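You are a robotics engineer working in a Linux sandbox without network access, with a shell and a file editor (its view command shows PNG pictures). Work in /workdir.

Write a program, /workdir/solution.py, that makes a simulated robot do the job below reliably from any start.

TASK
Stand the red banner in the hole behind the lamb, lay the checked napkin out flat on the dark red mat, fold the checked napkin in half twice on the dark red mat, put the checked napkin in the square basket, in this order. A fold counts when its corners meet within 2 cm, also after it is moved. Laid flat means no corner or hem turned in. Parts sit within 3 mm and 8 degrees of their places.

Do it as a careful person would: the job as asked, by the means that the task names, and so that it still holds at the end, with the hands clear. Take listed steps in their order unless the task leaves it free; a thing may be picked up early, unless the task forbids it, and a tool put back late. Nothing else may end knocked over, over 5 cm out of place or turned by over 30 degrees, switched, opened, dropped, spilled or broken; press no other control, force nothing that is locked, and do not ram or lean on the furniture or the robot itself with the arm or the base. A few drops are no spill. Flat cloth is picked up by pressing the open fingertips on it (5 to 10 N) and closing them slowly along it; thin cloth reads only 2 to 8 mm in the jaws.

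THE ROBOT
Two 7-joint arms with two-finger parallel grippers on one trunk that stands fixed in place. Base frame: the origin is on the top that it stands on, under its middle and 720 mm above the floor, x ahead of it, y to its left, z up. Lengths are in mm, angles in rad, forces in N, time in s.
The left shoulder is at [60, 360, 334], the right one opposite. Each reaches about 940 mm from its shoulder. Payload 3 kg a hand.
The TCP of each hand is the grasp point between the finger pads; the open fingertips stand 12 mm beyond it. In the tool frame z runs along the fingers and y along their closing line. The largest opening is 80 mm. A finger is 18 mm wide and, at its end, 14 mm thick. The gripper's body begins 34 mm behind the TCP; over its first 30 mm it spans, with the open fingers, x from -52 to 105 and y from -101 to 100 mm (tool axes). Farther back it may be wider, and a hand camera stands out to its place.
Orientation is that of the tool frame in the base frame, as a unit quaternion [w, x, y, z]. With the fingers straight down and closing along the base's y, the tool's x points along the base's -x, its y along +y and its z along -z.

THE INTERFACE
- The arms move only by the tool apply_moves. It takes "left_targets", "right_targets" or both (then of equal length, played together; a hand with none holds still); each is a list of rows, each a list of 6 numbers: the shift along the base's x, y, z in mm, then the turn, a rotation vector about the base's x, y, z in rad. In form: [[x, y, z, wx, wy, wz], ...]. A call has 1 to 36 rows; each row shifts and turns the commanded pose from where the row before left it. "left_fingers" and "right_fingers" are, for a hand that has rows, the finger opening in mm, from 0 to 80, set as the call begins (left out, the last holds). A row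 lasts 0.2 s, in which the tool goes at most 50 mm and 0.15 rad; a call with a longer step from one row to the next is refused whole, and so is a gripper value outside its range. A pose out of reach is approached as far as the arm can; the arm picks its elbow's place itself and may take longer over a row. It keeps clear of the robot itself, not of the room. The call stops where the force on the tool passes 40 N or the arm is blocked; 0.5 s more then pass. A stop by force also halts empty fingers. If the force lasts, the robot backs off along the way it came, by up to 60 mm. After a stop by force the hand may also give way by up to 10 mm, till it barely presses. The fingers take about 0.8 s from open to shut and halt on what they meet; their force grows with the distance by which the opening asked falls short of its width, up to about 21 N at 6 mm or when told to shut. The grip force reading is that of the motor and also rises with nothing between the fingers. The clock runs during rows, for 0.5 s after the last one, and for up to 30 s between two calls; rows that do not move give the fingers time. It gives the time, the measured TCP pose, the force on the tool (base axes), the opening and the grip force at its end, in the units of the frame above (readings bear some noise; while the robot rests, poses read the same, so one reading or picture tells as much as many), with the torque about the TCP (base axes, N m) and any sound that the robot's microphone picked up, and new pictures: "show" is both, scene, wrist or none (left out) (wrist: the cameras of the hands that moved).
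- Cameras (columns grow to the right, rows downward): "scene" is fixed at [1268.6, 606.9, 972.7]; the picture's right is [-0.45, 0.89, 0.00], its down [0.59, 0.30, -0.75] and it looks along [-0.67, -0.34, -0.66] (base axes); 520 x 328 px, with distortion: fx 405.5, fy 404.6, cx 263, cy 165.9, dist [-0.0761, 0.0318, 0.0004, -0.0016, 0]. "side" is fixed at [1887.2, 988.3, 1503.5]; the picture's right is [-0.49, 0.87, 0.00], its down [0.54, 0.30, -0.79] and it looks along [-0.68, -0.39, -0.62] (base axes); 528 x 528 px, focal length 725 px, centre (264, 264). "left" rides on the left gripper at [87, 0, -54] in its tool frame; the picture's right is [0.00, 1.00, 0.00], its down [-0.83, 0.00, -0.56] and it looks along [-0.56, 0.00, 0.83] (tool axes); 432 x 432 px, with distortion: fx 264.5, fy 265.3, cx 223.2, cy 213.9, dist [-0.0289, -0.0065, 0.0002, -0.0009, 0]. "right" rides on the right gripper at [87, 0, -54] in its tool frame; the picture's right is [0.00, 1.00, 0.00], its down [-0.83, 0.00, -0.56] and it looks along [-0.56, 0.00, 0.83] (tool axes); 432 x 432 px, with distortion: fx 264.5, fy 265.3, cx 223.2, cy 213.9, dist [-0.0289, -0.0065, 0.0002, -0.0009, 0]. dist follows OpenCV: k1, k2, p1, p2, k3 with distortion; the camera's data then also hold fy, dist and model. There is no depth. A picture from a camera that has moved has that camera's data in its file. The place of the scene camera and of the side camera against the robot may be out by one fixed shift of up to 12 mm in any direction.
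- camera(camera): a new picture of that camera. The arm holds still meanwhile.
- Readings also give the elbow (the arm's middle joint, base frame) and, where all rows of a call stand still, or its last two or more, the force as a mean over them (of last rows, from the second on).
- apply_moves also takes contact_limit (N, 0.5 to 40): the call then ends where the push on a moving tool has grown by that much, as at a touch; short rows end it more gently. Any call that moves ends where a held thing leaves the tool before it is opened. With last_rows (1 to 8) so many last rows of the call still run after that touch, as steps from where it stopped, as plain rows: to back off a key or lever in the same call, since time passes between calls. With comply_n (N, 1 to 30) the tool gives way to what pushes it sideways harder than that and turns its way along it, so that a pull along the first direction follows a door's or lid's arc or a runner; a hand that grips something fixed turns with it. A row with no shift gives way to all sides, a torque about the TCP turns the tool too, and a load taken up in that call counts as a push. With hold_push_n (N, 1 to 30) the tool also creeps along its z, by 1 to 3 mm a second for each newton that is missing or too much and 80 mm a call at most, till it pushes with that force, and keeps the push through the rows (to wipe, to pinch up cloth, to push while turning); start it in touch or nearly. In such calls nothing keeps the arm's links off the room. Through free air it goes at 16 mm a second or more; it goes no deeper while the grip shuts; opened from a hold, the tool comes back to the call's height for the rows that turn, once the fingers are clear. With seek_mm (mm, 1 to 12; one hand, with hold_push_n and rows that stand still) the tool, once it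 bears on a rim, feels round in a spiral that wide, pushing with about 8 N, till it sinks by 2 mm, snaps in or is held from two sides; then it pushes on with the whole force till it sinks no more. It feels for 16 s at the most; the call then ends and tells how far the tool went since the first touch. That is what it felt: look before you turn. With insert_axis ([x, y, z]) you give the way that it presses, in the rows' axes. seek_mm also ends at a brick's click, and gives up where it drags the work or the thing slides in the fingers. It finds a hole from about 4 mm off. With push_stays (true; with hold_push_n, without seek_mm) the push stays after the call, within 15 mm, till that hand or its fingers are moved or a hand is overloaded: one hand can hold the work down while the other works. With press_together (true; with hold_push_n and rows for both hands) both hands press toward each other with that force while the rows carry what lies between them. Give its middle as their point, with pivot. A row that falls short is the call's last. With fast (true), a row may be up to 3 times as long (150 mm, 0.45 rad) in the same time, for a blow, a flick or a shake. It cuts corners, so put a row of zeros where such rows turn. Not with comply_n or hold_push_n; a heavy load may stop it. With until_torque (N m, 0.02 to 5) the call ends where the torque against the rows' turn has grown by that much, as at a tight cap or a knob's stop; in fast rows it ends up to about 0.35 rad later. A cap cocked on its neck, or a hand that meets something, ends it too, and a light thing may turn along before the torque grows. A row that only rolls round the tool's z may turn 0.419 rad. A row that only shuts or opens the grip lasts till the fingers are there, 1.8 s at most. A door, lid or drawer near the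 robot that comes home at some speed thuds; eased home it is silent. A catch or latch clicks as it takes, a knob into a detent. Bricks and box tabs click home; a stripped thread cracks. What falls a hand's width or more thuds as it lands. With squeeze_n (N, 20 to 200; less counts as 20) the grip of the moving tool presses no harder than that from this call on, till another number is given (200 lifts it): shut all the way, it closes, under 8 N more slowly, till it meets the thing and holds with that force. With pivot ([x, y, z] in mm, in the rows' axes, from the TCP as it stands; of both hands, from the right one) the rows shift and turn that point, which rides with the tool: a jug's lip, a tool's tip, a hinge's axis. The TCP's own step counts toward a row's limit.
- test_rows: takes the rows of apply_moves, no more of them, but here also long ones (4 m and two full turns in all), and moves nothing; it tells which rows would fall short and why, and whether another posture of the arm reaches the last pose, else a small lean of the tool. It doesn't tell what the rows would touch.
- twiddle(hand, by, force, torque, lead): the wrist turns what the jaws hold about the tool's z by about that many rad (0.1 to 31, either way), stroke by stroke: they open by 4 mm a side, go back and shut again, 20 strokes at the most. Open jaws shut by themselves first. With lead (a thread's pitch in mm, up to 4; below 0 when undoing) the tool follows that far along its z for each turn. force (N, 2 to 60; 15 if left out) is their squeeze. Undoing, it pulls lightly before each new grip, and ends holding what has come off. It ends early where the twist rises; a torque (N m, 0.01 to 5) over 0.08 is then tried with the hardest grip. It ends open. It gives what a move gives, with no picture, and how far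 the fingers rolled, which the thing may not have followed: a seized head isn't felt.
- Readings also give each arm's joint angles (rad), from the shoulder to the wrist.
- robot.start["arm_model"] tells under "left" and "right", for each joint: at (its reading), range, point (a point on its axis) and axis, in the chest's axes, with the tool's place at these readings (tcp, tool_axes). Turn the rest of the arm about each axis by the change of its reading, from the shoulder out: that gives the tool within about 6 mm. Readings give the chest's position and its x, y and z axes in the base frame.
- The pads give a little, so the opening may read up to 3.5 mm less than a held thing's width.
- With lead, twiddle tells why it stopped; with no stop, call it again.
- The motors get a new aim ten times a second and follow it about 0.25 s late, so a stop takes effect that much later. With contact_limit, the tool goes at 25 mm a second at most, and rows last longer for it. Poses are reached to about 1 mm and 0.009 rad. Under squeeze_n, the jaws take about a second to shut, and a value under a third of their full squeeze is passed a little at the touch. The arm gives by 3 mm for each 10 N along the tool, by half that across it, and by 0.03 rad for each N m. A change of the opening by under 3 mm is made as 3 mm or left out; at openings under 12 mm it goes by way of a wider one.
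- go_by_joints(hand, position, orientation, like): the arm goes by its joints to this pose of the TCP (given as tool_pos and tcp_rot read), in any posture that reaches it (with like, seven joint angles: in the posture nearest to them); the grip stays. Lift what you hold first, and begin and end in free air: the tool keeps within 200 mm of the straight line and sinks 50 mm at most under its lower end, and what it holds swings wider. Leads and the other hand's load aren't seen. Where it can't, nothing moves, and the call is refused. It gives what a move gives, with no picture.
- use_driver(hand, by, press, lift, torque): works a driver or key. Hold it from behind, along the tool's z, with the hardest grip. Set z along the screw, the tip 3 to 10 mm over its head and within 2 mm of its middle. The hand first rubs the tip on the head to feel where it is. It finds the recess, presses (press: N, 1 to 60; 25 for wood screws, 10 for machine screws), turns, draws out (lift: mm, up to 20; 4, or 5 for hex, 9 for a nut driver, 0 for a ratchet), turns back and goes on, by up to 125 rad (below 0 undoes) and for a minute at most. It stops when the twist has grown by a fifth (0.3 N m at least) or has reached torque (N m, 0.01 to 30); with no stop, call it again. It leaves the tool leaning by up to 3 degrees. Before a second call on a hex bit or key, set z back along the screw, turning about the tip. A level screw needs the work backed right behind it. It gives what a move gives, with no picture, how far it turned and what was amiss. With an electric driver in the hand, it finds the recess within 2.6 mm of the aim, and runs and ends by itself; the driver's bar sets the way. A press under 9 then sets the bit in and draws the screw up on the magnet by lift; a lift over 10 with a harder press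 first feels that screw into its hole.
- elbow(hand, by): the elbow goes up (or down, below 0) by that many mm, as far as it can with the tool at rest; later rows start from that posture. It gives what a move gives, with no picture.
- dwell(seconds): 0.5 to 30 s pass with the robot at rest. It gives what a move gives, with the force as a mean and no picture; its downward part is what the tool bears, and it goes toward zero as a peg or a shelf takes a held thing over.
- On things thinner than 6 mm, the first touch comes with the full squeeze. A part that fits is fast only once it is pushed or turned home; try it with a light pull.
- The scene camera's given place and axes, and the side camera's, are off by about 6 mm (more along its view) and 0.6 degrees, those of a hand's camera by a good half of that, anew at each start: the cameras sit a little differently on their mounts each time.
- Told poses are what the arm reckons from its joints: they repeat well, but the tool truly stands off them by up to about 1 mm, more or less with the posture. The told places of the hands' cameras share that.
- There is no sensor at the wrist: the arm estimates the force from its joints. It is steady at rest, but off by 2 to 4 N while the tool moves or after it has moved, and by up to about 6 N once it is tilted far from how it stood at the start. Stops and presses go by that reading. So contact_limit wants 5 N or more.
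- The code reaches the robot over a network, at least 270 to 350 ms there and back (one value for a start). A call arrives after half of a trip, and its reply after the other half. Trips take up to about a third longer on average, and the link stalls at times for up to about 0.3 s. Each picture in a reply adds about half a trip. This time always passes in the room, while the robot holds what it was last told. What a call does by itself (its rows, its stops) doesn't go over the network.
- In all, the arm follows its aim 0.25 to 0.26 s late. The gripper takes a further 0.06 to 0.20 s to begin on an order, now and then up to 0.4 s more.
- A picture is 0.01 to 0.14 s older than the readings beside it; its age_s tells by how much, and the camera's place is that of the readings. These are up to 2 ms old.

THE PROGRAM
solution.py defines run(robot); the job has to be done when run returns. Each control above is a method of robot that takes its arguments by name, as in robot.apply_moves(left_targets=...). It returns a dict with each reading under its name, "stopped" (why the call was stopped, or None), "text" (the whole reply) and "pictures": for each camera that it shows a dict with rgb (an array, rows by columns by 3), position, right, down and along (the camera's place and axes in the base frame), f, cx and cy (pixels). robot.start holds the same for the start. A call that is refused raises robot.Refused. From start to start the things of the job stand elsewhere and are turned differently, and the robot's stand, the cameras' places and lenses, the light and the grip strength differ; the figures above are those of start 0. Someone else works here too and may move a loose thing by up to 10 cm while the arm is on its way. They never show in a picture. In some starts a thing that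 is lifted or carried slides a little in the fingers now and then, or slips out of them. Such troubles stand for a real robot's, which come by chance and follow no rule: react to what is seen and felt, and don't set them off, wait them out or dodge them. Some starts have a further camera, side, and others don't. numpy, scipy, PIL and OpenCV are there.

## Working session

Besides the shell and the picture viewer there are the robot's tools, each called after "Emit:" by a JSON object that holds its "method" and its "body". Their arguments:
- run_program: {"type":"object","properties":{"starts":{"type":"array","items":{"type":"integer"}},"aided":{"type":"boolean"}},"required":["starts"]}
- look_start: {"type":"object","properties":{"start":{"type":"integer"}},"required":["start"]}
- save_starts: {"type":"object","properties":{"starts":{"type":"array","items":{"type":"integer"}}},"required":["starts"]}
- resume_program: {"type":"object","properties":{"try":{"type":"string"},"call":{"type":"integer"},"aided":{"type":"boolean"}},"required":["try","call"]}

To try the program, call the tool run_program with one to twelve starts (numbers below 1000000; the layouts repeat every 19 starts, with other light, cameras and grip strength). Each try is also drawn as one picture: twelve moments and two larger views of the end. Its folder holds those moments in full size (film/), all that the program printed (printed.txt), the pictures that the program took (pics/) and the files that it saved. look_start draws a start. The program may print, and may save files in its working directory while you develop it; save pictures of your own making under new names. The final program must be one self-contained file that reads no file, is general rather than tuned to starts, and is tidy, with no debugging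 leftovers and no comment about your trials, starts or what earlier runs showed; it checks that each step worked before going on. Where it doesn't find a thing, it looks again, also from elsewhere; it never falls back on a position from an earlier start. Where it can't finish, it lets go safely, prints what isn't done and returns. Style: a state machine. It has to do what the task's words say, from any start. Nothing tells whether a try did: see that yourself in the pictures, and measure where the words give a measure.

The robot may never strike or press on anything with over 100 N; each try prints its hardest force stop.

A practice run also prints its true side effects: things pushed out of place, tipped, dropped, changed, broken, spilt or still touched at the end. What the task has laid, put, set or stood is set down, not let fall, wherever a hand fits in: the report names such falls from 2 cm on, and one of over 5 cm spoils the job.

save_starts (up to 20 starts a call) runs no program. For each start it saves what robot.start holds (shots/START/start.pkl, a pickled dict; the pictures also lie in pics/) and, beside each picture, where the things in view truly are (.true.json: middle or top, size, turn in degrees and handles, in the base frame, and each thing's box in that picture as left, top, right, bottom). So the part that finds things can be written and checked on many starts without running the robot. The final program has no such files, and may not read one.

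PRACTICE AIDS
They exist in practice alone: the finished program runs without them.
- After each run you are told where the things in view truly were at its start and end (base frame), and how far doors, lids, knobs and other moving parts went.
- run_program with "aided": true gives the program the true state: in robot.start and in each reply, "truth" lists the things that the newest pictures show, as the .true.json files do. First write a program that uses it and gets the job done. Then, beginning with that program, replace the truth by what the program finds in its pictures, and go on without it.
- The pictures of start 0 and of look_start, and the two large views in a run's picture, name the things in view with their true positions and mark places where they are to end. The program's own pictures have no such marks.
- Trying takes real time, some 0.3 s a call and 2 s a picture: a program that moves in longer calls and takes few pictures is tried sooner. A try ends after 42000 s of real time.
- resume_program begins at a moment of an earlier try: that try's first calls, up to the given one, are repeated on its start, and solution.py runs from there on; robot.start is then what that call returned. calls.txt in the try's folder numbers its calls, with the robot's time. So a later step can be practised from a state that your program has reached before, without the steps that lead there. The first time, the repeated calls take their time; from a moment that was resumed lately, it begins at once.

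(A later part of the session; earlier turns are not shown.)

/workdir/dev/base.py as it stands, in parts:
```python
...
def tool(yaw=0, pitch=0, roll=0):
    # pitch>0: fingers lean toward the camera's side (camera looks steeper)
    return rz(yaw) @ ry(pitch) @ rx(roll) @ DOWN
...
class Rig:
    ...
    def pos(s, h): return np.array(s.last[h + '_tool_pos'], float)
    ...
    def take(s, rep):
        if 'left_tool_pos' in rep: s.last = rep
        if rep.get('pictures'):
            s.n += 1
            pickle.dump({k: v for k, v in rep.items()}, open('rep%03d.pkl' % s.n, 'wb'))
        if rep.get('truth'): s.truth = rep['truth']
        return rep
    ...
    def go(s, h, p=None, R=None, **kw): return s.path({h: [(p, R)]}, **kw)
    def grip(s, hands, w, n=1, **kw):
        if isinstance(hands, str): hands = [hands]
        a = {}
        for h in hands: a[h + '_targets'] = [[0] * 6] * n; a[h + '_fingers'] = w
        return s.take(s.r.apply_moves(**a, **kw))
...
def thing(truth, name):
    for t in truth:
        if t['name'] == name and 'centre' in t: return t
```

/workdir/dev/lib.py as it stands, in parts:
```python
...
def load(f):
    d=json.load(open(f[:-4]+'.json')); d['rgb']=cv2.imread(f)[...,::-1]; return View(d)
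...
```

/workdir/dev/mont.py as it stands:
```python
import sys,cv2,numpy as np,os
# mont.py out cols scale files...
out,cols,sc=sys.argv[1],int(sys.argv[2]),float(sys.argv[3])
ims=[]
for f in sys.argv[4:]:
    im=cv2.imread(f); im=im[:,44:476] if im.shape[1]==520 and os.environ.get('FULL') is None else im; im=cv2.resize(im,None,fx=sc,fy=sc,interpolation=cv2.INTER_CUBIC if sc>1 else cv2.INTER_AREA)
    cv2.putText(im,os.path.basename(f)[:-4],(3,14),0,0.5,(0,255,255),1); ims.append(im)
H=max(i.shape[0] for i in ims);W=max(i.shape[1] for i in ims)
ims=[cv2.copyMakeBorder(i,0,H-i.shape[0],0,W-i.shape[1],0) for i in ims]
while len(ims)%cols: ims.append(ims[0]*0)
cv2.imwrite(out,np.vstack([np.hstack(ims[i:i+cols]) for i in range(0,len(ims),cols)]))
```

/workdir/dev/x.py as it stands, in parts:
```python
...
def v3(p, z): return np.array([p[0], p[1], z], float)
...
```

View /workdir/tmp/m.png

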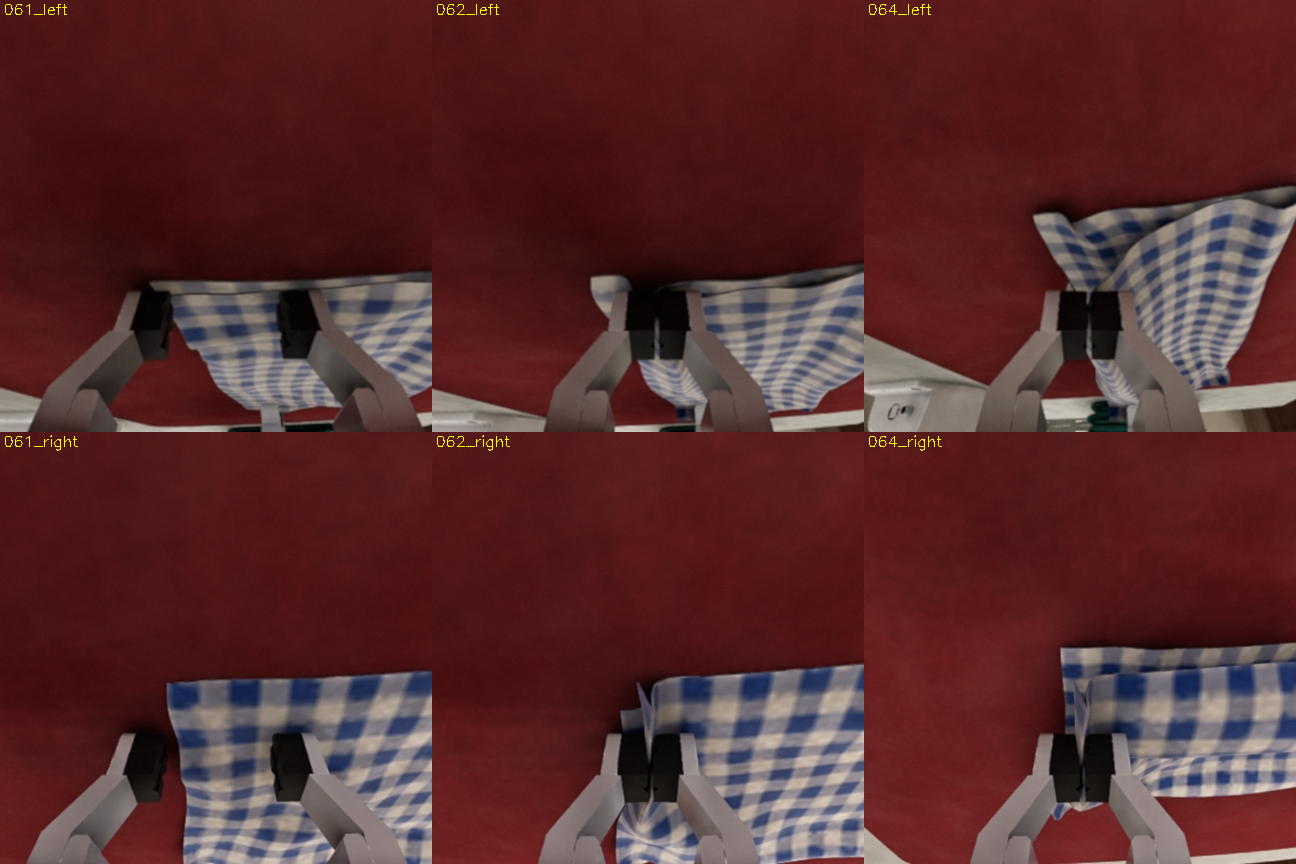

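```bash
cd /workdir; tail -7 runs/016_start2/calls.txt | cut -c1-400; ls runs/016_start2/film; python - <<'E'
import pickle,glob
for f in sorted(glob.glob('runs/016_start2/rep*.pkl')):
    d=pickle.load(open(f,'rb')); print(d['text'][:1500]); print('--')
    break
E
grep -h -E "pressed|closed" runs/0{05,06,07,08,09,10,12,13}*/printed.txt | cut -c1-200
```

```text
36 110.0 s apply_moves
37 115.0 s apply_moves
38 116.8 s apply_moves
39 118.3 s apply_moves
40 120.1 s apply_moves
41 123.0 s apply_moves
42 124.8 s apply_moves
00_107s.png
01_107s.png
02_115s.png
03_115s.png
04_115s.png
05_115s.png
06_123s.png
07_123s.png
08_123s.png
09_123s.png
10_125s.png
11_125s.png
t: 120.1
left_tool_pos: [403.3, 34.3, 19.7]
left_tcp_rot: [0.064, 0.783, 0.613, -0.08]
left_wrist_force: [0.1, -2.0, 1.1]
left_mean force: [0.37, -0.09, 4.42]
left_wrist_torque: [0.13, 0.08, 0.02]
left_gripper_width: 40.1
left_finger_force: 0.0
left_joint angles: [0.222, 0.522, 0.426, 2.492, -0.152, 0.096, -1.075]
left_elbow: [269.8, 278.1, 571.1]
right_tool_pos: [392.8, -243.1, 18.2]
right_tcp_rot: [0.001, 0.003, 1.0, 0.015]
right_wrist_force: [0.3, 0.5, -1.2]
right_mean force: [-1.58, -0.11, 3.9]
right_wrist_torque: [-0.07, -0.01, 0.06]
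right_gripper_width: 40.3
right_finger_force: 0.1
right_joint angles: [0.396, 0.326, 0.054, 2.787, 0.545, 0.016, -0.094]
right_elbow: [224.0, -287.1, 606.9]
left joints allow a turn about the tool's z of: [3.316, -4.014]
right joints allow a turn about the tool's z of: [2.618, -4.887]
chest position: [0.0, 0.1, 334.1]
chest axes: [[1.0, -0.0001, 0.0001], [0.0001, 1.0, 0.0], [-0.0001, 0.0, 1.0]]
stops so far: 3, the hardest at 99 N
stopped in row 5 (right hand): the force on the tool passed its limit at 99 N (the readings are from after the stop); the commanded pose is now the measured one
--
    g.grip(hs, w, n=6, hold_push_n=push, show=show); g.say('pressed', hs)
    g.grip(hs, w, n=6, hold_push_n=push, show=show); g.say('pressed', hs)
    g.grip(hs, w, n=6, hold_push_n=push, show=show); g.say('pressed', hs)
pressed t=14.2 stop None l [597.0, 320.7, 14.1] F[-0.7, -1.0, 5.2] w39.8 g0.1
closed t=21.1 stop None l [597.1, 321.4, 14.0] F[0.0, 0.6, 7.4] w3.1 g7.8
pressed t=12.5 stop None l [566.4, 281.0, 14.6] F[-0.6, -1.0, 6.7] w40.2 g0.1
closed t=15.4 stop None l [566.5, 280.9, 14.4] F[0.9, -1.2, 7.3] w9.4 g19.5
pressed t=14.4 stop None l [596.6, 470.9, 15.3] F[-2.3, 2.3, 6.9] w40.0 g0.1
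closed t=17.5 stop None l [597.1, 470.8, 15.3] F[-1.6, -0.6, 7.2] w1.8 g42.7
pressed t=9.8 stop None l [679.0, 211.5, 13.3] F[-0.8, 2.3, 8.1] w23.8 g0.1
closed t=12.5 stop None l [679.4, 210.6, 13.4] F[0.6, 1.0, 7.3] w0.0 g33.4
pressed t=42.2 stop None l [519.1, 423.2, 155.0] F[0.4, -0.1, -0.4] w23.9 g0.1 | r [610.0, 224.1, 206.5] F[-0.5, 1.2, 2.2] w24.3 g0.1
closed t=45.0 stop None l [519.2, 423.0, 139.1] F[0.0, 0.9, -0.4] w0.0 g33.2 | r [609.8, 224.0, 195.3] F[-0.2, -0.6, 2.2] w0.0 g30.3
pressed t=9.8 stop None l [671.4, 223.9, 13.4] F[-0.7, 1.4, 7.3] w30.2 g0.0
closed t=12.9 stop None l [671.9, 223.6, 13.4] F[0.6, -1.1, 5.8] w0.0 g33.0
pressed t=10.7 stop None l [678.8, 232.0, 13.5] F[-2.8, -1.3, 9.4] w44.1 g0.1
closed t=14.2 stop None l [679.3, 232.9, 13.7] F[3.2, 1.1, 7.1] w1.5 g37.3
pressed t=42.2 stop None l [538.1, 33.2, 17.5] F[-1.7, 0.1, 7.1] w43.5 g0.1 | r [577.7, -196.7, 17.4] F[-0.7, 0.6, 6.1] w44.1 g0.2
closed t=49.4 stop None l [538.9, 28.9, 17.7] F[2.1, -8.3, 6.4] w6.5 g6.1 | r [577.3, -191.9, 17.4] F[-2.9, 8.2, 7.3] w4.2 g7.3
pressed t=120.0 stop None l [450.1, -106.9, 17.7] F[-6.4, 6.9, 23.0] w50.2 g0.5
closed t=126.8 stop None l [452.7, -107.4, 17.4] F[-1.3, 3.5, 24.7] w6.5 g9.3
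pressed t=141.8 stop None l [505.3, -105.6, 17.7] F[-1.8, -0.8, 8.1] w69.7 g0.0
closed t=148.7 stop None l [505.5, -106.0, 17.8] F[-0.1, -0.1, 6.9] w4.2 g8.9
pressed t=120.0 stop None l [504.3, -112.9, 17.7] F[-1.3, 0.3, 6.0] w69.9 g0.1
closed t=123.8 stop None l [504.5, -113.7, 17.7] F[-0.3, -0.3, 6.2] w2.5 g42.9
```

View /workdir/runs/016_start2/film.png

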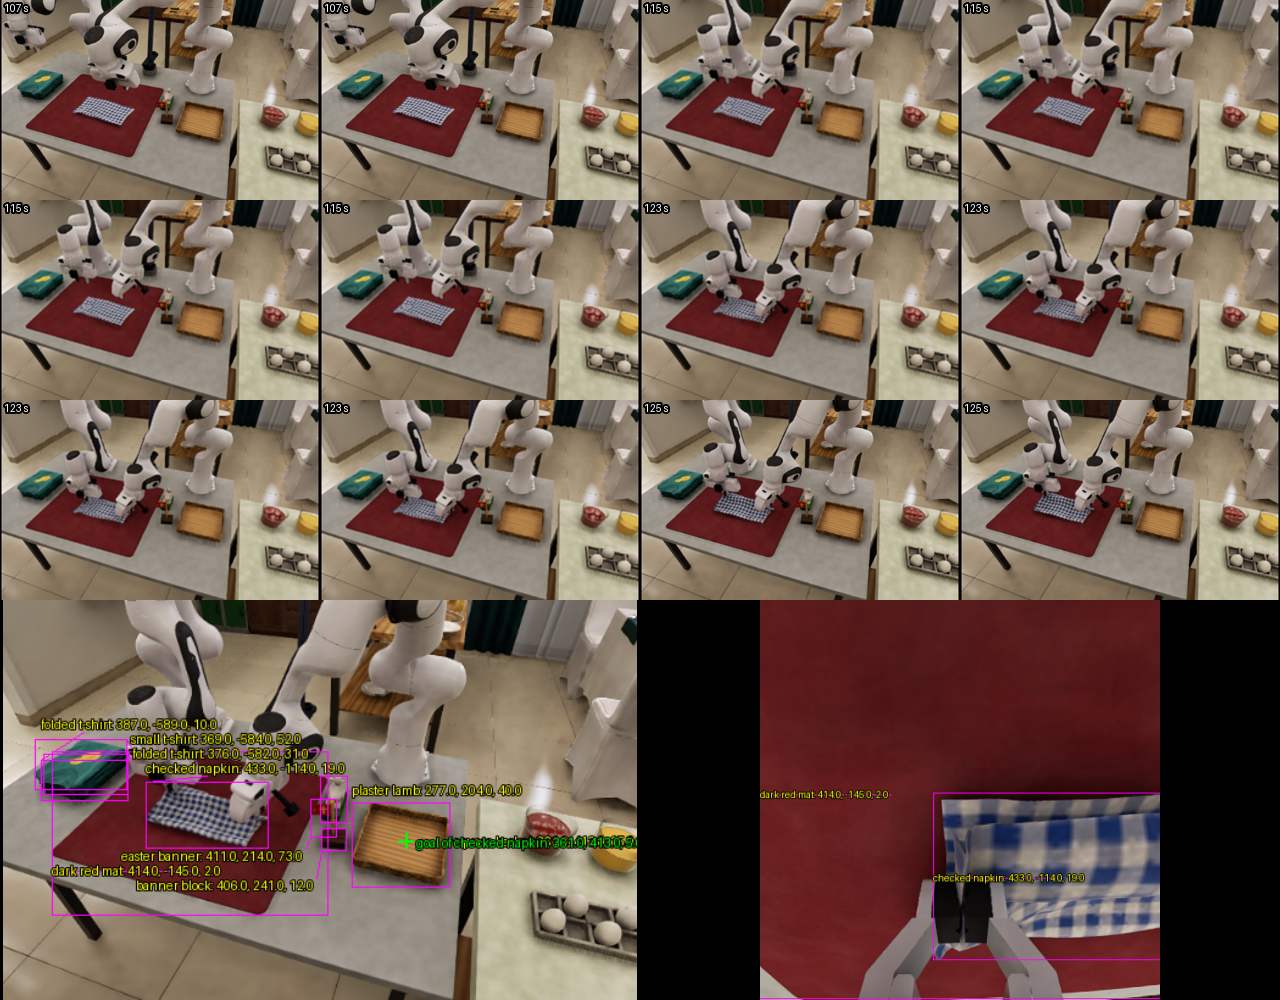

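```bash
cd /workdir; cat > dev/e12.py <<'E'
def run(robot):
    g = Rig(robot); g.truth = robot.start['truth']; t0=time.time()
    def s(tag,h): 
        L=g.last; print(tag,'z',L[h+'_tool_pos'][2],'F',L[h+'_wrist_force'],L.get(h+'_mean force'),'w',L[h+'_gripper_width'],(L['stopped'] or '')[:90])
    for h,pts in (('right',[(393,-243),(440,-245),(500,-100),(350,-350)]),('left',[(440,15),(400,-240)])):
        for p in pts:
            g.go(h,v3(p,200),tool(0),fingers=44); g.go(h,v3(p,22),step=30)
            g.grip(h,44,n=6,hold_push_n=6); s('%s %s push'%(h,p),h)
            g.grip(h,0,n=6,hold_push_n=6); s('   close',h)
            g.go(h,v3(p,22),fingers=44)
            if p in ((393,-243),(440,15)):
                for k in range(8):
                    g.take(robot.apply_moves(**{h+'_targets':[[0,0,-1,0,0,0],[0]*6,[0]*6]})); s('   cmd %d'%(21-k),h)
                    if g.last['stopped']: break
                g.grip(h,0,n=1); s('   close',h)
            g.go(h,v3(p,200))
        g.go(h,[400,-500,300] if h=='right' else None)
    print(time.time()-t0)
E
cat dev/base.py dev/cam.py dev/x.py dev/e12.py > solution.py
```

```text
(no output)
```

Emit:
{"method": "run_program", "body": {"starts": [2], "aided": true}}

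```text
start 2: the program ran to its end; ended at 109 s after 56 calls; force stops 1, the hardest at 50 N; side effects: none; picture: runs/017_start2/film.png
truly, at the start (base frame, mm): plaster lamb middle [277.0, 204.0, 40.0], turned -178.0 degrees; easter banner middle [411.0, 214.0, 73.0], turned -78.0 degrees; checked napkin middle [599.0, 322.0, 11.0], its own corners [[504.0, 440.0, 1.0], [507.0, 224.0, 1.0], [690.0, 192.0, 1.0], [683.0, 427.0, 1.0]], 48% lying open; dark red mat top [414.0, -145.0, 4.0], turned -89.0 degrees; square basket top [361.0, 413.0, 5.0], turned -90.0 degrees; white egg middle [546.0, 742.0, 71.0], turned 0.0 degrees; square basket middle [361.0, 413.0, 15.0], turned -90.0 degrees; dye bowl middle [290.0, 750.0, 80.0], turned 0.0 degrees; white egg middle [494.0, 794.0, 71.0], turned 0.0 degrees; dark red mat middle [414.0, -145.0, 2.0], turned -89.0 degrees; banner block middle [406.0, 241.0, 12.0], turned -78.0 degrees; boiled egg tray middle [520.0, 820.0, 50.0], turned 90.0 degrees; white egg middle [546.0, 846.0, 71.0], turned 0.0 degrees
truly, at the end (base frame, mm): plaster lamb middle [277.0, 204.0, 40.0], turned -178.0 degrees; easter banner middle [411.0, 214.0, 73.0], turned -78.0 degrees; checked napkin middle [599.0, 322.0, 11.0], its own corners [[504.0, 440.0, 1.0], [507.0, 224.0, 1.0], [690.0, 192.0, 1.0], [683.0, 427.0, 1.0]], 48% lying open; dark red mat top [414.0, -145.0, 4.0], turned -89.0 degrees; square basket top [361.0, 413.0, 5.0], turned -90.0 degrees; dark red mat middle [414.0, -145.0, 2.0], turned -89.0 degrees; small t-shirt middle [369.0, -584.0, 52.0], its own corners (two of the hem, then the upper outer ends) [[479.0, -559.0, 55.0], [476.0, -634.0, 49.0], [397.0, -651.0, 51.0], [400.0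, -521.0, 52.0]], the middle of its top edge [480.0, -582.0, 51.0], 29% lying open; folded t-shirt middle [376.0, -582.0, 31.0], turned -89.0 degrees; folded t-shirt middle [387.0, -589.0, 10.0], turned -91.0 degrees
right (393, -243) push z 16.2 F [-0.9, 0.7, 3.4] [-0.92, 0.41, 2.4] w 43.9 
   close z 16.2 F [-2.0, -0.5, 4.7] [-3.05, -0.73, 5.61] w 0.0 
   cmd 21 z 20.3 F [-1.1, 0.8, 0.2] [-1.1, 0.9, 0.12] w 44.3 
   cmd 20 z 18.6 F [1.3, 1.9, 1.5] [1.32, 1.88, 1.34] w 44.3 
   cmd 19 z 17.5 F [1.0, 2.1, 0.9] [1.06, 2.08, 0.91] w 44.3 
   cmd 18 z 16.6 F [0.2, 1.7, 0.8] [0.3, 1.67, 0.79] w 44.3 
   cmd 17 z 16.3 F [-0.1, 2.6, 2.9] [-0.52, 2.51, 3.12] w 44.3 
   cmd 16 z 16.3 F [-1.2, 1.3, 7.4] [-1.24, 2.49, 6.95] w 44.1 
   cmd 15 z 16.3 F [0.9, 3.0, 8.9] [0.91, 2.58, 9.36] w 44.1 
   cmd 14 z 16.3 F [0.1, -1.1, 12.2] [0.28, 2.13, 11.68] w 44.1 
   close z 16.4 F [-1.7, -2.7, 12.3] [-1.16, -1.31, 12.7] w 0.0 
right (440, -245) push z 16.5 F [-2.5, -0.2, 5.1] [-2.83, 0.68, 4.03] w 44.3 
   close z 16.2 F [-0.8, -2.3, 5.9] [-1.0, -3.13, 6.08] w 0.0 
right (500, -100) push z 16.3 F [-0.2, 2.4, 3.4] [-0.34, 1.1, 2.34] w 43.9 
   close z 16.3 F [-0.6, 0.2, 6.1] [-0.56, 0.01, 5.61] w 0.0 
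right (350, -350) push z 16.4 F [0.0, 1.8, 6.9] [0.26, 0.95, 3.4] w 43.7 
   close z 16.4 F [0.1, 0.3, -0.5] [-2.74, 3.87, 10.12] w 0.0 stopped in row 2 (right hand): the force on the tool passed its limit at 50 N (the reading
left (440, 15) push z 16.2 F [-1.3, 1.0, 7.5] [0.01, 0.17, 3.19] w 43.9 
   close z 16.4 F [-1.2, 0.5, 6.5] [-1.25, 0.1, 6.19] w 0.0 
   cmd 21 z 19.6 F [1.5, -0.9, -1.2] [1.49, -0.86, -1.23] w 44.3 
   cmd 20 z 18.6 F [1.6, -0.9, -2.2] [1.56, -0.93, -2.22] w 44.3 
   cmd 19 z 17.7 F [0.7, 0.2, -1.6] [0.75, 0.32, -1.63] w 44.3 
   cmd 18 z 16.6 F [0.8, 0.5, -0.4] [0.76, 0.55, -0.44] w 44.3 
   cmd 17 z 16.2 F [0.7, -0.2, 2.1] [0.71, 0.12, 1.77] w 44.3 
   cmd 16 z 16.2 F [-0.1, -1.0, 5.4] [-0.16, 0.17, 5.87] w 44.3 
   cmd 15 z 16.2 F [-0.8, 0.5, 8.3] [-0.85, 0.2, 8.48] w 44.1 
   cmd 14 z 16.2 F [-1.6, 1.4, 12.4] [-0.94, -0.92, 10.8] w 44.1 
   close z 16.3 F [-0.5, -3.1, 10.2] [-0.89, -2.54, 10.53] w 0.0 
left (400, -240) push z 16.1 F [-1.7, -0.3, 4.8] [-1.66, -0.12, 2.89] w 44.3 
   close z 16.1 F [-0.5, 1.9, 6.3] [-0.42, 1.28, 5.84] w 0.0 
95.21540474891663
```

```bash
cd /workdir; cat > dev/e12.py <<'E'
def run(robot):
    g = Rig(robot); g.truth = robot.start['truth']; t0=time.time()
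    dy=thing(g.truth,'dark red mat')['centre'][1]+150
    import re
    def s(): 
        m=re.search(r'at (\d+) N',g.last['stopped'] or ''); return m.group(1) if m else ('?' if g.last['stopped'] else '.')
    for h in ('right','left'):
        for p in [(350,-350),(393,-243),(440,-245),(450,-100),(440,15)]:
            p=(p[0],p[1]+dy); out=[]
            if g.pos(h)[2]>100: g.go(h,v3(p,300),tool(0),fingers=44)
            for k in range(4):
                g.go(h,v3(p,21)+[3*k,0,0],step=30,fingers=44)
                g.grip(h,44,n=6,hold_push_n=8); a=s()
                g.grip(h,0,n=2,hold_push_n=8); out.append(a+'/'+s())
            out.append('  pos:')
            for k in range(4):
                g.go(h,v3(p,21)+[3*k,0,0],step=30,fingers=44)
                g.go(h,v3(p,14.5)+[3*k,0,0],step=1.2); a=s()
                g.grip(h,0,n=1); out.append(a+'/'+s())
            print(h,p,*out)
            g.go(h,v3(p,40))
        g.go(h,[400,-500,300] if h=='right' else None)
    print(time.time()-t0)
E
cat dev/base.py dev/cam.py dev/x.py dev/e12.py > solution.py
```

```text
(no output)
```

Emit:
{"method": "run_program", "body": {"starts": [2,3], "aided": true}}

```text
start 2: the program ran to its end; ended at 441 s after 254 calls; force stops 10, the hardest at 65 N; side effects: none; picture: runs/018_start2/film.png
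truly, at the start (base frame, mm): plaster lamb middle [277.0, 204.0, 40.0], turned -178.0 degrees; easter banner middle [411.0, 214.0, 73.0], turned -78.0 degrees; checked napkin middle [599.0, 322.0, 11.0], its own corners [[504.0, 440.0, 1.0], [507.0, 224.0, 1.0], [690.0, 192.0, 1.0], [683.0, 427.0, 1.0]], 48% lying open; dark red mat top [414.0, -145.0, 4.0], turned -89.0 degrees; square basket top [361.0, 413.0, 5.0], turned -90.0 degrees; white egg middle [546.0, 742.0, 71.0], turned 0.0 degrees; square basket middle [361.0, 413.0, 15.0], turned -90.0 degrees; dye bowl middle [290.0, 750.0, 80.0], turned 0.0 degrees; white egg middle [494.0, 794.0, 71.0], turned 0.0 degrees; dark red mat middle [414.0, -145.0, 2.0], turned -89.0 degrees; banner block middle [406.0, 241.0, 12.0], turned -78.0 degrees; boiled egg tray middle [520.0, 820.0, 50.0], turned 90.0 degrees; white egg middle [546.0, 846.0, 71.0], turned 0.0 degrees
truly, at the end (base frame, mm): plaster lamb middle [277.0, 204.0, 40.0], turned -178.0 degrees; easter banner middle [411.0, 214.0, 73.0], turned -78.0 degrees; checked napkin middle [599.0, 322.0, 11.0], its own corners [[504.0, 440.0, 1.0], [507.0, 224.0, 1.0], [690.0, 192.0, 1.0], [683.0, 427.0, 1.0]], 48% lying open; dark red mat top [414.0, -145.0, 4.0], turned -89.0 degrees; square basket top [361.0, 413.0, 5.0], turned -90.0 degrees; dark red mat middle [414.0, -145.0, 2.0], turned -89.0 degrees; banner block middle [406.0, 241.0, 12.0], turned -78.0 degrees; small t-shirt middle [369.0, -584.0, 52.0], its own corners (two of the hem, then the upper outer ends) [[479.0, -559.0, 55.0], [476.0, -634.0, 49.0], [397.0, -651.0, 51.0], [400.0, -521.0, 52.0]], the middle of its top edge [480.0, -582.0, 51.0], 29% lying open; folded t-shirt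 middle [376.0, -582.0, 31.0], turned -89.0 degrees; folded t-shirt middle [387.0, -589.0, 10.0], turned -91.0 degrees; square basket middle [361.0, 413.0, 15.0], turned -90.0 degrees
right (350, -345.0) ./. ./. ./. ./.   pos: 40/. ./65 ./. ./58
right (393, -238.0) ./. ./41 ./40 ./.   pos: ./. ./. ./. ./.
right (440, -240.0) ./. ./. ./. ./.   pos: ./. ./. ./. ./.
right (450, -95.0) 40/. ./. ./. ./.   pos: ./. 40/. ./. ./.
right (440, 20.0) ./. ./. ./. ./.   pos: ./. ./. ./. ./.
left (350, -345.0) ./. ./. ./. ./.   pos: ./. ./. ./. ./.
left (393, -238.0) ./. ./. ./. ./.   pos: ./. ./. ./. ./.
left (440, -240.0) ./. ./. ./. ./.   pos: ./. ./. ./. ./.
left (450, -95.0) ./40 ./. 40/. ./.   pos: ./. ./. ./. ./.
left (440, 20.0) ./. 40/. ./. ./.   pos: ./. ./. ./. ./.
441.17499566078186

start 3: the program ran to its end; ended at 430 s after 254 calls; force stops 18, the hardest at 73 N; side effects: none; picture: runs/018_start3/film.png
truly, at the start (base frame, mm): plaster lamb middle [225.0, 224.0, 40.0], turned 161.0 degrees; easter banner middle [430.0, 217.0, 73.0], turned -98.0 degrees; checked napkin middle [599.0, 322.0, 11.0], its own corners [[504.0, 440.0, 1.0], [507.0, 224.0, 1.0], [690.0, 192.0, 1.0], [683.0, 427.0, 1.0]], 48% lying open; dark red mat top [419.0, -157.0, 4.0], turned -89.0 degrees; square basket top [361.0, 413.0, 5.0], turned -90.0 degrees; banner block middle [433.0, 244.0, 12.0], turned -98.0 degrees; square basket middle [361.0, 413.0, 15.0], turned -90.0 degrees; white egg middle [546.0, 742.0, 71.0], turned 0.0 degrees; dark red mat middle [419.0, -157.0, 2.0], turned -89.0 degrees; dye bowl middle [290.0, 750.0, 80.0], turned 0.0 degrees; white egg middle [494.0, 794.0, 71.0], turned 0.0 degrees
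truly, at the end (base frame, mm): plaster lamb middle [225.0, 224.0, 40.0], turned 161.0 degrees; easter banner middle [430.0, 217.0, 73.0], turned -98.0 degrees; checked napkin middle [599.0, 322.0, 11.0], its own corners [[504.0, 440.0, 1.0], [507.0, 224.0, 1.0], [690.0, 192.0, 1.0], [683.0, 427.0, 1.0]], 48% lying open; dark red mat top [419.0, -157.0, 4.0], turned -89.0 degrees; square basket top [361.0, 413.0, 5.0], turned -90.0 degrees; dark red mat middle [419.0, -157.0, 2.0], turned -89.0 degrees; banner block middle [433.0, 244.0, 12.0], turned -98.0 degrees; small t-shirt middle [369.0, -584.0, 52.0], its own corners (two of the hem, then the upper outer ends) [[479.0, -559.0, 55.0], [476.0, -634.0, 49.0], [397.0, -651.0, 51.0], [400.0, -521.0, 52.0]], the middle of its top edge [480.0, -582.0, 51.0], 29% lying open; folded t-shirt middle [376.0, -582.0, 31.0], turned -89.0 degrees; folded t-shirt middle [387.0, -589.0, 10.0], turned -91.0 degrees; square basket middle [361.0, 413.0, 15.0], turned -90.0 degrees
right (350, -357.0) ./40 ./40 40/. ./.   pos: ./40 40/. ./. 40/.
right (393, -250.0) 40/. ./. ./. ./73   pos: ./. ./. ./50 40/.
right (440, -252.0) ./. ./. ./. 40/.   pos: ./. ./. 40/. ./.
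right (450, -107.0) ./. 40/. ./. ./.   pos: ./. ./. ./. ./.
right (440, 8.0) ./. ./. 40/. ./.   pos: ./. 40/. ./. 40/.
left (350, -357.0) ./. ./. ./. ./.   pos: ./. ./. ./. ./.
left (393, -250.0) ./. ./. ./. ./.   pos: ./. ./. ./. ./.
left (440, -252.0) ./. ./. ./. ./.   pos: ./. ./. ./. ./.
left (450, -107.0) ./. ./. ./. ./.   pos: ./. ./. ./. ./.
left (440, 8.0) ./40 ./. ./. 40/.   pos: ./. ./. ./. ./.
422.3227107524872
```

```bash
cd /workdir; cat > dev/e12.py <<'E'
def run(robot):
    g = Rig(robot); g.truth = robot.start['truth']; t0=time.time()
    import re
    def s(): 
        m=re.search(r'row (\d+).*at (\d+) N',g.last['stopped'] or ''); return m.group(2)+'@'+m.group(1) if m else ('?' if g.last['stopped'] else '.')
    h='right'
    for name,p,z0,R,d in [('mat 8N',(350,-345),4,tool(0),2.3),('mat 3N',(350,-345),4,tool(0),0.8),('mat tilt',(350,-345),4,tool(0,5,2),2.3),('mat pitch',(350,-345),4,tool(0,-12,0),2.3),('table',(170,-630),0,tool(-30),2.3)]:
        g.go(h,v3(g.pos(h),200)); g.go(h,v3(p,200),R,fingers=44); g.go(h,v3(p,z0+20),step=30)
        g.grip(h,44,n=8,hold_push_n=6); zc=g.pos(h)[2]; out=[zc,s()]
        for k in range(10):
            g.go(h,v3(p,zc+3)+[3*k,0,0],R)
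            dz=zc-d-g.pos(h)[2]
            g.take(robot.apply_moves(right_targets=[[0,0,dz/4,0,0,0]]*4+[[0]*6]*16)); out.append(s()+('' if g.last['stopped'] else '(%.0f)'%g.last['right_mean force'][2]))
        print(name,*out)
    print(time.time()-t0)
E
cat dev/base.py dev/cam.py dev/x.py dev/e12.py > solution.py
```

```text
(no output)
```

Emit:
{"method": "run_program", "body": {"starts": [3], "aided": true}}

```text
start 3: the program ran to its end; ended at 328 s after 120 calls; force stops 2, the hardest at 40 N; side effects: none; picture: runs/019_start3/film.png
truly, at the start (base frame, mm): plaster lamb middle [225.0, 224.0, 40.0], turned 161.0 degrees; easter banner middle [430.0, 217.0, 73.0], turned -98.0 degrees; checked napkin middle [599.0, 322.0, 11.0], its own corners [[504.0, 440.0, 1.0], [507.0, 224.0, 1.0], [690.0, 192.0, 1.0], [683.0, 427.0, 1.0]], 48% lying open; dark red mat top [419.0, -157.0, 4.0], turned -89.0 degrees; square basket top [361.0, 413.0, 5.0], turned -90.0 degrees; banner block middle [433.0, 244.0, 12.0], turned -98.0 degrees; square basket middle [361.0, 413.0, 15.0], turned -90.0 degrees; white egg middle [546.0, 742.0, 71.0], turned 0.0 degrees; dark red mat middle [419.0, -157.0, 2.0], turned -89.0 degrees; dye bowl middle [290.0, 750.0, 80.0], turned 0.0 degrees; white egg middle [494.0, 794.0, 71.0], turned 0.0 degrees
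truly, at the end (base frame, mm): plaster lamb middle [225.0, 224.0, 40.0], turned 161.0 degrees; easter banner middle [430.0, 217.0, 73.0], turned -98.0 degrees; checked napkin middle [599.0, 322.0, 11.0], its own corners [[504.0, 440.0, 1.0], [507.0, 224.0, 1.0], [690.0, 192.0, 1.0], [683.0, 427.0, 1.0]], 48% lying open; dark red mat top [419.0, -157.0, 4.0], turned -89.0 degrees; square basket top [361.0, 413.0, 5.0], turned -90.0 degrees; small t-shirt middle [369.0, -584.0, 52.0], its own corners (two of the hem, then the upper outer ends) [[479.0, -559.0, 55.0], [476.0, -634.0, 49.0], [397.0, -651.0, 51.0], [400.0, -521.0, 52.0]], the middle of its top edge [480.0, -582.0, 51.0], 29% lying open; folded t-shirt middle [376.0, -582.0, 31.0], turned -89.0 degrees; folded t-shirt middle [387.0, -589.0, 10.0], turned -91.0 degrees; dark red mat middle [419.0, -157.0, 2.0], turned -89.0 degrees; square basket middle [361.0, 413.0, 15.0], turned -90.0 degrees; white egg middle [546.0, 742.0, 71.0], turned 0.0 degrees; dye bowl middle [290.0, 750.0, 80.0], turned 0.0 degrees; white egg middle [494.0, 794.0, 71.0], turned 0.0 degrees; banner block middle [433.0, 244.0, 12.0], turned -98.0 degrees
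mat 8N 16.3 . .(7) .(7) .(11) .(6) .(7) .(6) .(7) .(7) .(7) .(5)
mat 3N 16.4 . .(0) .(2) .(2) .(4) .(-1) .(-0) .(2) .(-0) .(1) .(0)
mat tilt 18.1 . 40@5 .(6) 40@3 .(6) .(10) .(7) .(11) .(7) .(6) .(5)
mat pitch 180.8 . .(-0) .(-0) .(-0) .(-0) .(-0) .(-0) .(0) .(1) .(-1) .(-0)
table 185.6 . .(0) .(0) .(0) .(0) .(0) .(0) .(0) .(0) .(0) .(0)
290.39864802360535
```

```bash
cd /workdir; cat > dev/b2.py <<'E'
import time, pickle
import numpy as np
import cv2
from scipy.spatial.transform import Rotation as Rot
L, R_ = 'left', 'right'
DOWN = np.diag([-1.0, 1, -1])
def tool(yaw=0, pitch=0, roll=0): return Rot.from_euler('ZYX', [yaw, pitch, roll], degrees=True).as_matrix() @ DOWN
CAM_AT = np.array([87.0, 0, -54]); CAM_ALONG = np.array([-0.5624, 0, 0.8269])
def unit(v): return np.asarray(v, float) / np.linalg.norm(v)
def v3(p, z): return np.array([p[0], p[1], z], float)
def yaw_for(d, near):
    y = np.degrees(np.arctan2(-d[0], d[1])); return (y - near + 90) % 180 - 90 + near
def thing(truth, name):
    for t in truth:
        if t['name'] == name and 'centre' in t: return t
class Rig:
    def __init__(s, robot):
        s.r = robot; s.last = robot.start; s.truth = robot.start.get('truth'); s.cmd = {}; s.sync()
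    def sync(s):
        for h in (L, R_): s.cmd[h] = (s.pos(h), s.rot(h))
    def pos(s, h): return np.array(s.last[h + '_tool_pos'], float)
    def rot(s, h):
        w, x, y, z = s.last[h + '_tcp_rot']; return Rot.from_quat([x, y, z, w]).as_matrix()
    def take(s, rep):
        if 'left_tool_pos' in rep: s.last = rep
        if rep.get('truth'): s.truth = rep['truth']
        return rep
    def say(s, tag, hands=(L, R_)):
        Q = s.last
        print(tag, 't=%.0f' % Q['t'], ' | '.join('%s %s F%s w%.1f g%.0f' % (h[0], Q[h + '_tool_pos'], [round(f) for f in Q[h + '_wrist_force']], Q[h + '_gripper_width'], Q[h + '_finger_force']) for h in hands))
    def path(s, paths, step=40, turn=0.13, fingers=None, show=None, **kw):
        cur = {h: s.cmd[h] for h in paths}; rows = {h: [] for h in paths}
        for k in range(len(next(iter(paths.values())))):
            d = {}
            for h in paths:
                p, R = paths[h][k]
                p = cur[h][0] if p is None else np.array(p, float); R = cur[h][1] if R is None else R
                d[h] = np.r_[p - cur[h][0], Rot.from_matrix(R @ cur[h][1].T).as_rotvec()]; cur[h] = (p, R)
            st = step[k] if isinstance(step, list) else step
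            n = max(1, int(np.ceil(max(max(np.linalg.norm(v[:3]) / st, np.linalg.norm(v[3:]) / turn) for v in d.values()))))
            for h in paths: rows[h] += [(d[h] / n).tolist()] * n
        N = len(next(iter(rows.values())))
        for i in range(0, N, 36):
            a = {h + '_targets': rows[h][i:i + 36] for h in paths}
            if fingers is not None and i == 0:
                for h in paths: a[h + '_fingers'] = fingers[h] if isinstance(fingers, dict) else fingers
            if show and i + 36 >= N: a['show'] = show
            rep = s.take(s.r.apply_moves(**a, **kw))
            if rep['stopped'] or 'short' in rep['text']:
                print('!!', rep['stopped'], '//', rep['text'].split('\n')[-1][:300]); s.sync(); return rep
        s.cmd.update(cur)
        return rep
    def go(s, h, p=None, R=None, **kw): return s.path({h: [(p, R)]}, **kw)
    def by(s, d, **kw): return s.path({h: [(s.cmd[h][0] + d[h], None)] for h in d}, **kw)
    def z(s, hs, z, **kw): return s.path({h: [(v3(s.cmd[h][0], z), None)] for h in hs}, **kw)
    def grip(s, hands, w, n=1, **kw):
        a = {}
        for h in hands: a[h + '_targets'] = [[0] * 6] * n; a[h + '_fingers'] = w[h] if isinstance(w, dict) else w
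        rep = s.take(s.r.apply_moves(**a, **kw))
        if rep['stopped']: print('!!', rep['stopped']); s.sync()
    def cam(s, c): return s.take(s.r.camera(camera=c))
    def lookat(s, h, target, dist, R, **kw):
        p = np.array(target, float) - dist * (R @ CAM_ALONG) - R @ CAM_AT
        return s.go(h, p, R, show='wrist', **kw)
def nap(g, tag=''):
    t = thing(g.truth, 'checked napkin')
    if t: print('   NAP', tag, ' '.join('%d,%d,%d' % tuple(p) for p in t['own_corners']), 'top', t['top_z'], 'open', t['lies_open'], *[(k,v) for k,v in t.items() if k not in ('name','centre','corners','own_corners','top_z','lies_open','box')])
    return t and np.array(t['own_corners'])
def drop(R, w):
    return max(-(R @ [x, y, 12])[2] for x in (-9, 9) for y in (-w / 2 - 14, w / 2 + 14))
def press(g, tg, z0, w, depth=2.0, high=70, show=None):
    W = w if isinstance(w, dict) else {h: w for h in tg}
    zc = {h: z0 + 0.3 + drop(tg[h][1], W[h]) for h in tg}
    if high: g.path({h: [(v3(tg[h][0], z0 + high), tg[h][1])] for h in tg}, fingers=w)
    g.path({h: [(v3(tg[h][0], zc[h] + dz), tg[h][1]) for dz in (8, 3, -depth, -depth)] for h in tg}, step=[25, 2.5, 0.8, 1], show=show); g.say('pressed', list(tg))
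E
cat > dev/e13.py <<'E'
def run(robot):
    g = Rig(robot); t0=time.time(); H=[L,R_]
    C = nap(g); mat=np.array(thing(g.truth,'dark red mat')['centre'])
    e=unit(C[0]-C[3]); out=np.array([e[1],-e[0],0]); w=36; a,b=w/2+9,11
    pl=C[0]-a*e-b*out; pr=C[3]+a*e-b*out; R=tool(yaw_for(e,0))
    g.go(L,v3(pl,200),R); g.go(R_,v3(pr,200),R)
    press(g,{L:(pl,R),R_:(pr,R)},5.3,w,show='wrist')
    g.by({L:-e*w/2,R_:e*w/2},step=4); g.say('slid'); nap(g)
    g.grip(H,0,show='wrist'); g.say('closed'); nap(g)
    yc=mat[1]+30; hw=150-a-w/2
    def P(l,**k): return g.path({h:[([q[0],yc+sg*(hw+(q[2] if len(q)>2 else 0)),q[1]],tool(0)) for q in l] for h,sg in ((L,1),(R_,-1))},**k)
    g.z(H,60,step=15); g.say('lifted')
    if min(g.last['left_gripper_width'],g.last['right_gripper_width'])<0.5: return
    P([(420,250),(280,350)],step=25); g.say('hang'); nap(g)
    P([(280,312),(330,262),(520,85),(590,35)],step=20,show='wrist'); g.say('laid'); nap(g)
    P([(596,28,0),(596,20,-8),(596,16,-8)],step=[4,3,0.8],show='wrist'); g.say('down'); nap(g)
    g.grip(H,w); nap(g)
    P([(596,16,w/2)],step=4,show='wrist'); g.say('spread'); nap(g)
    g.z(H,80,step=20); nap(g)
    g.path({L:[([500,50,250],tool(0,20))],R_:[([450,-450,300],tool(0))]})
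    g.lookat(L, [470,yc,0], 380, tool(0,34),fingers=80); C=nap(g)
    print(time.time()-t0)
E
cat dev/b2.py dev/cam.py dev/e13.py > solution.py
```

```text
(no output)
```

Emit:
{"method": "resume_program", "body": {"try": "009_start2", "call": 10, "aided": true}}

```text
start 2: the program ran to its end; ended at 77 s after 15 calls; force stops 0; side effects: none; picture: runs/020_start2/film.png
truly, at the start (base frame, mm): plaster lamb middle [277.0, 204.0, 40.0], turned -178.0 degrees; easter banner middle [411.0, 214.0, 73.0], turned -78.0 degrees; checked napkin middle [599.0, 322.0, 11.0], its own corners [[504.0, 440.0, 1.0], [507.0, 224.0, 1.0], [690.0, 192.0, 1.0], [683.0, 427.0, 1.0]], 48% lying open; dark red mat top [414.0, -145.0, 4.0], turned -89.0 degrees; square basket top [361.0, 413.0, 5.0], turned -90.0 degrees; white egg middle [546.0, 742.0, 71.0], turned 0.0 degrees; square basket middle [361.0, 413.0, 15.0], turned -90.0 degrees; dye bowl middle [290.0, 750.0, 80.0], turned 0.0 degrees; white egg middle [494.0, 794.0, 71.0], turned 0.0 degrees; dark red mat middle [414.0, -145.0, 2.0], turned -89.0 degrees; banner block middle [406.0, 241.0, 12.0], turned -78.0 degrees; boiled egg tray middle [520.0, 820.0, 50.0], turned 90.0 degrees; white egg middle [546.0, 846.0, 71.0], turned 0.0 degrees
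truly, at the end (base frame, mm): plaster lamb middle [277.0, 204.0, 40.0], turned -178.0 degrees; easter banner middle [411.0, 214.0, 73.0], turned -78.0 degrees; checked napkin middle [459.0, -128.0, 6.0], its own corners [[614.0, 25.0, 5.0], [321.0, 23.0, 6.0], [319.0, -277.0, 5.0], [605.0, -270.0, 5.0]], 97% lying open; dark red mat top [414.0, -145.0, 4.0], turned -89.0 degrees; square basket top [361.0, 413.0, 5.0], turned -90.0 degrees; small t-shirt middle [369.0, -584.0, 52.0], its own corners (two of the hem, then the upper outer ends) [[479.0, -559.0, 55.0], [476.0, -634.0, 49.0], [397.0, -651.0, 51.0], [400.0, -521.0, 52.0]], the middle of its top edge [480.0, -582.0, 51.0], 29% lying open; dark red mat middle [414.0, -145.0, 2.0], turned -89.0 degrees; folded t-shirt middle [376.0, -582.0, 31.0], turned -89.0 degrees; folded t-shirt middle [387.0, -589.0, 10.0], turned -91.0 degrees
   NAP  546,67,5 381,11,5 391,-278,5 598,-226,5 top 35.0 open 0.7
pressed t=41 l [540.1, 37.7, 17.5] F[-1, 2, 4] w35.5 g0 | r [582.8, -202.1, 17.6] F[-2, 0, 5] w36.3 g0
slid t=43 l [544.2, 20.5, 17.6] F[1, 2, 3] w35.5 g0 | r [580.4, -184.9, 17.6] F[0, -3, 5] w36.1 g0
   NAP  550,49,4 381,10,5 391,-278,5 595,-209,4 top 36.0 open 0.65
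closed t=49 l [544.4, 20.1, 17.7] F[1, 1, 2] w1.7 g6 | r [579.9, -183.8, 17.6] F[0, 0, 6] w2.1 g31
   NAP  553,34,4 380,11,5 389,-277,5 592,-194,4 top 35.0 open 0.64
lifted t=51 l [542.4, 20.5, 60.3] F[0, 0, 0] w1.7 g6 | r [578.4, -184.4, 59.5] F[-2, 2, 1] w2.1 g30
hang t=56 l [279.2, -9.9, 349.8] F[1, 0, 0] w1.7 g6 | r [279.0, -221.4, 349.9] F[0, 0, 0] w2.1 g30
   NAP  289,-7,321 235,17,95 269,-273,99 289,-221,322 top 351.0 open 0.19
laid t=61 l [590.1, -9.6, 35.9] F[-1, 1, -1] w1.7 g6 | r [589.1, -221.2, 35.0] F[-1, 0, 1] w2.1 g31
   NAP  600,-9,7 321,23,5 319,-276,5 599,-225,8 top 36.0 open 0.89
down t=65 l [597.1, -14.3, 18.1] F[0, 9, 3] w1.7 g6 | r [596.1, -217.5, 17.7] F[-1, -10, 4] w2.1 g31
   NAP  612,-13,5 321,23,6 319,-277,5 605,-232,4 top 22.0 open 0.91
   NAP  613,4,4 321,23,6 319,-277,5 606,-248,4 top 22.0 open 0.95
spread t=69 l [595.1, 6.9, 17.7] F[1, -2, 4] w35.7 g0 | r [595.7, -237.9, 17.5] F[-1, 3, 4] w35.9 g0
   NAP  611,28,4 321,23,6 319,-277,5 605,-270,4 top 15.0 open 0.97
   NAP  614,25,5 321,23,6 319,-277,5 605,-270,5 top 14.0 open 0.97
   NAP  614,25,5 321,23,6 319,-277,5 605,-270,5 top 14.0 open 0.97
131.97935128211975
```

```bash
cd /workdir; python dev/mont.py tmp/m.png 4 0.8 $(ls runs/020_start2/pics/*left.png | tail -6) $(ls runs/020_start2/pics/*right.png | tail -2); tail -1 runs/020_start2/calls.txt
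```

```text
25 76.4 s apply_moves
```

View /workdir/tmp/m.png

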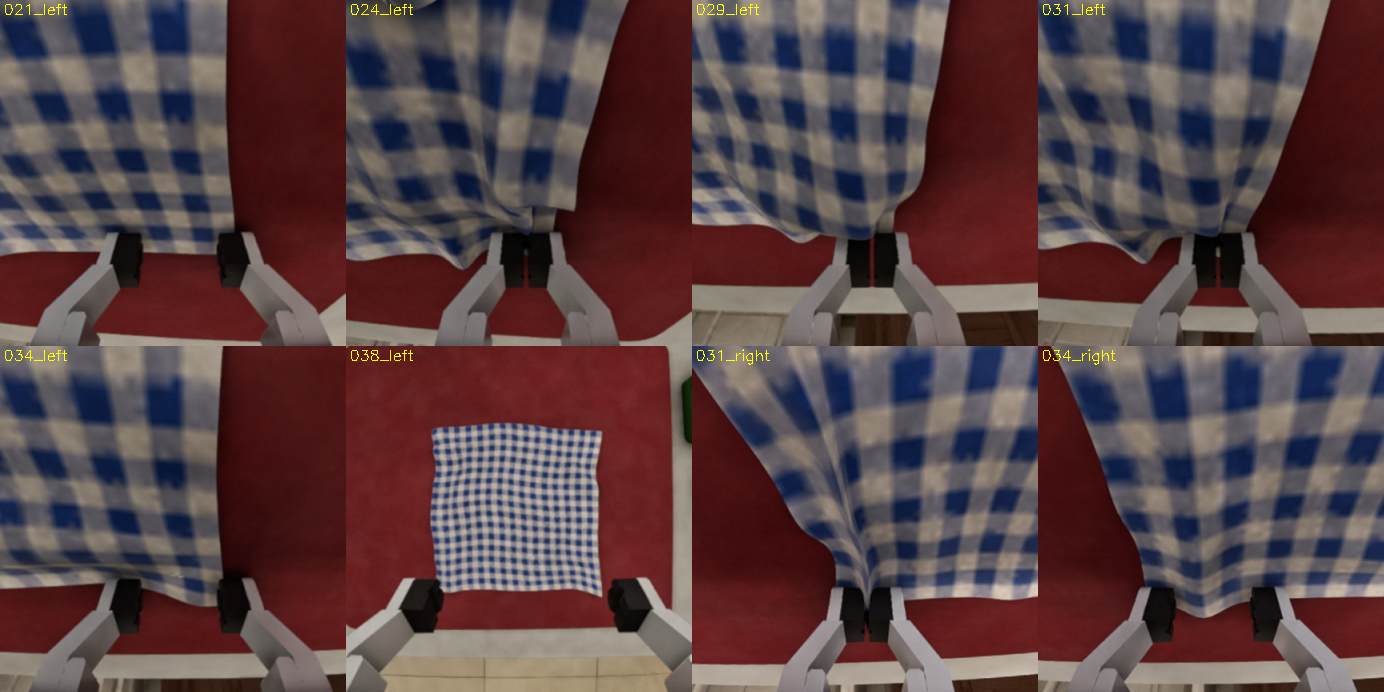

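```bash
cd /workdir; cat > dev/e14.py <<'E'
def run(robot):
    g = Rig(robot); t0=time.time(); H=[L,R_]
    C = nap(g); d=4; w=36
    pl=(C[1]+C[2])/2+[6,d-2,0]; pr=(C[0]+C[3])/2+[-14,d,0]; R=tool(0)
    g.go(L,v3(pl,200),R); g.go(R_,v3(pr,200),R)
    press(g,{L:(pl,R),R_:(pr,R)},5.3,w,show='wrist')
    g.grip(H,0); g.say('closed'); nap(g)
    xc=450; hw=np.linalg.norm(pr-pl)/2+1
    def P(l,**k): return g.path({h:[([xc+sg*hw,q[0],q[1]],tool(0)) for q in l] for h,sg in ((L,-1),(R_,1))},**k)
    y0=0
    g.z(H,60,step=15); g.say('lifted')
    P([(pl[1],175),(y0,175)],step=20,show='both'); g.say('hang'); nap(g)
    g.grip(H,0,n=4); nap(g)
    P([(y0,156),(y0-20,140),(y0-150,32),(y0-180,24)],step=12,show='wrist'); g.say('laid'); nap(g)
    g.grip(H,40); nap(g)
    P([(y0-200,30),(y0-205,80)],step=[6,20]); nap(g)
    g.path({L:[([400,50,250],tool(0,20))],R_:[([500,-450,300],tool(0))]})
    g.lookat(L, [470,y0-110,0], 300, tool(0,34),fingers=80); C=nap(g)
    g.lookat(L, (C[2]+C[3])/2, 150, tool(-90,-10))
    print(time.time()-t0)
E
cat dev/b2.py dev/cam.py dev/e14.py > solution.py
```

```text
(no output)
```

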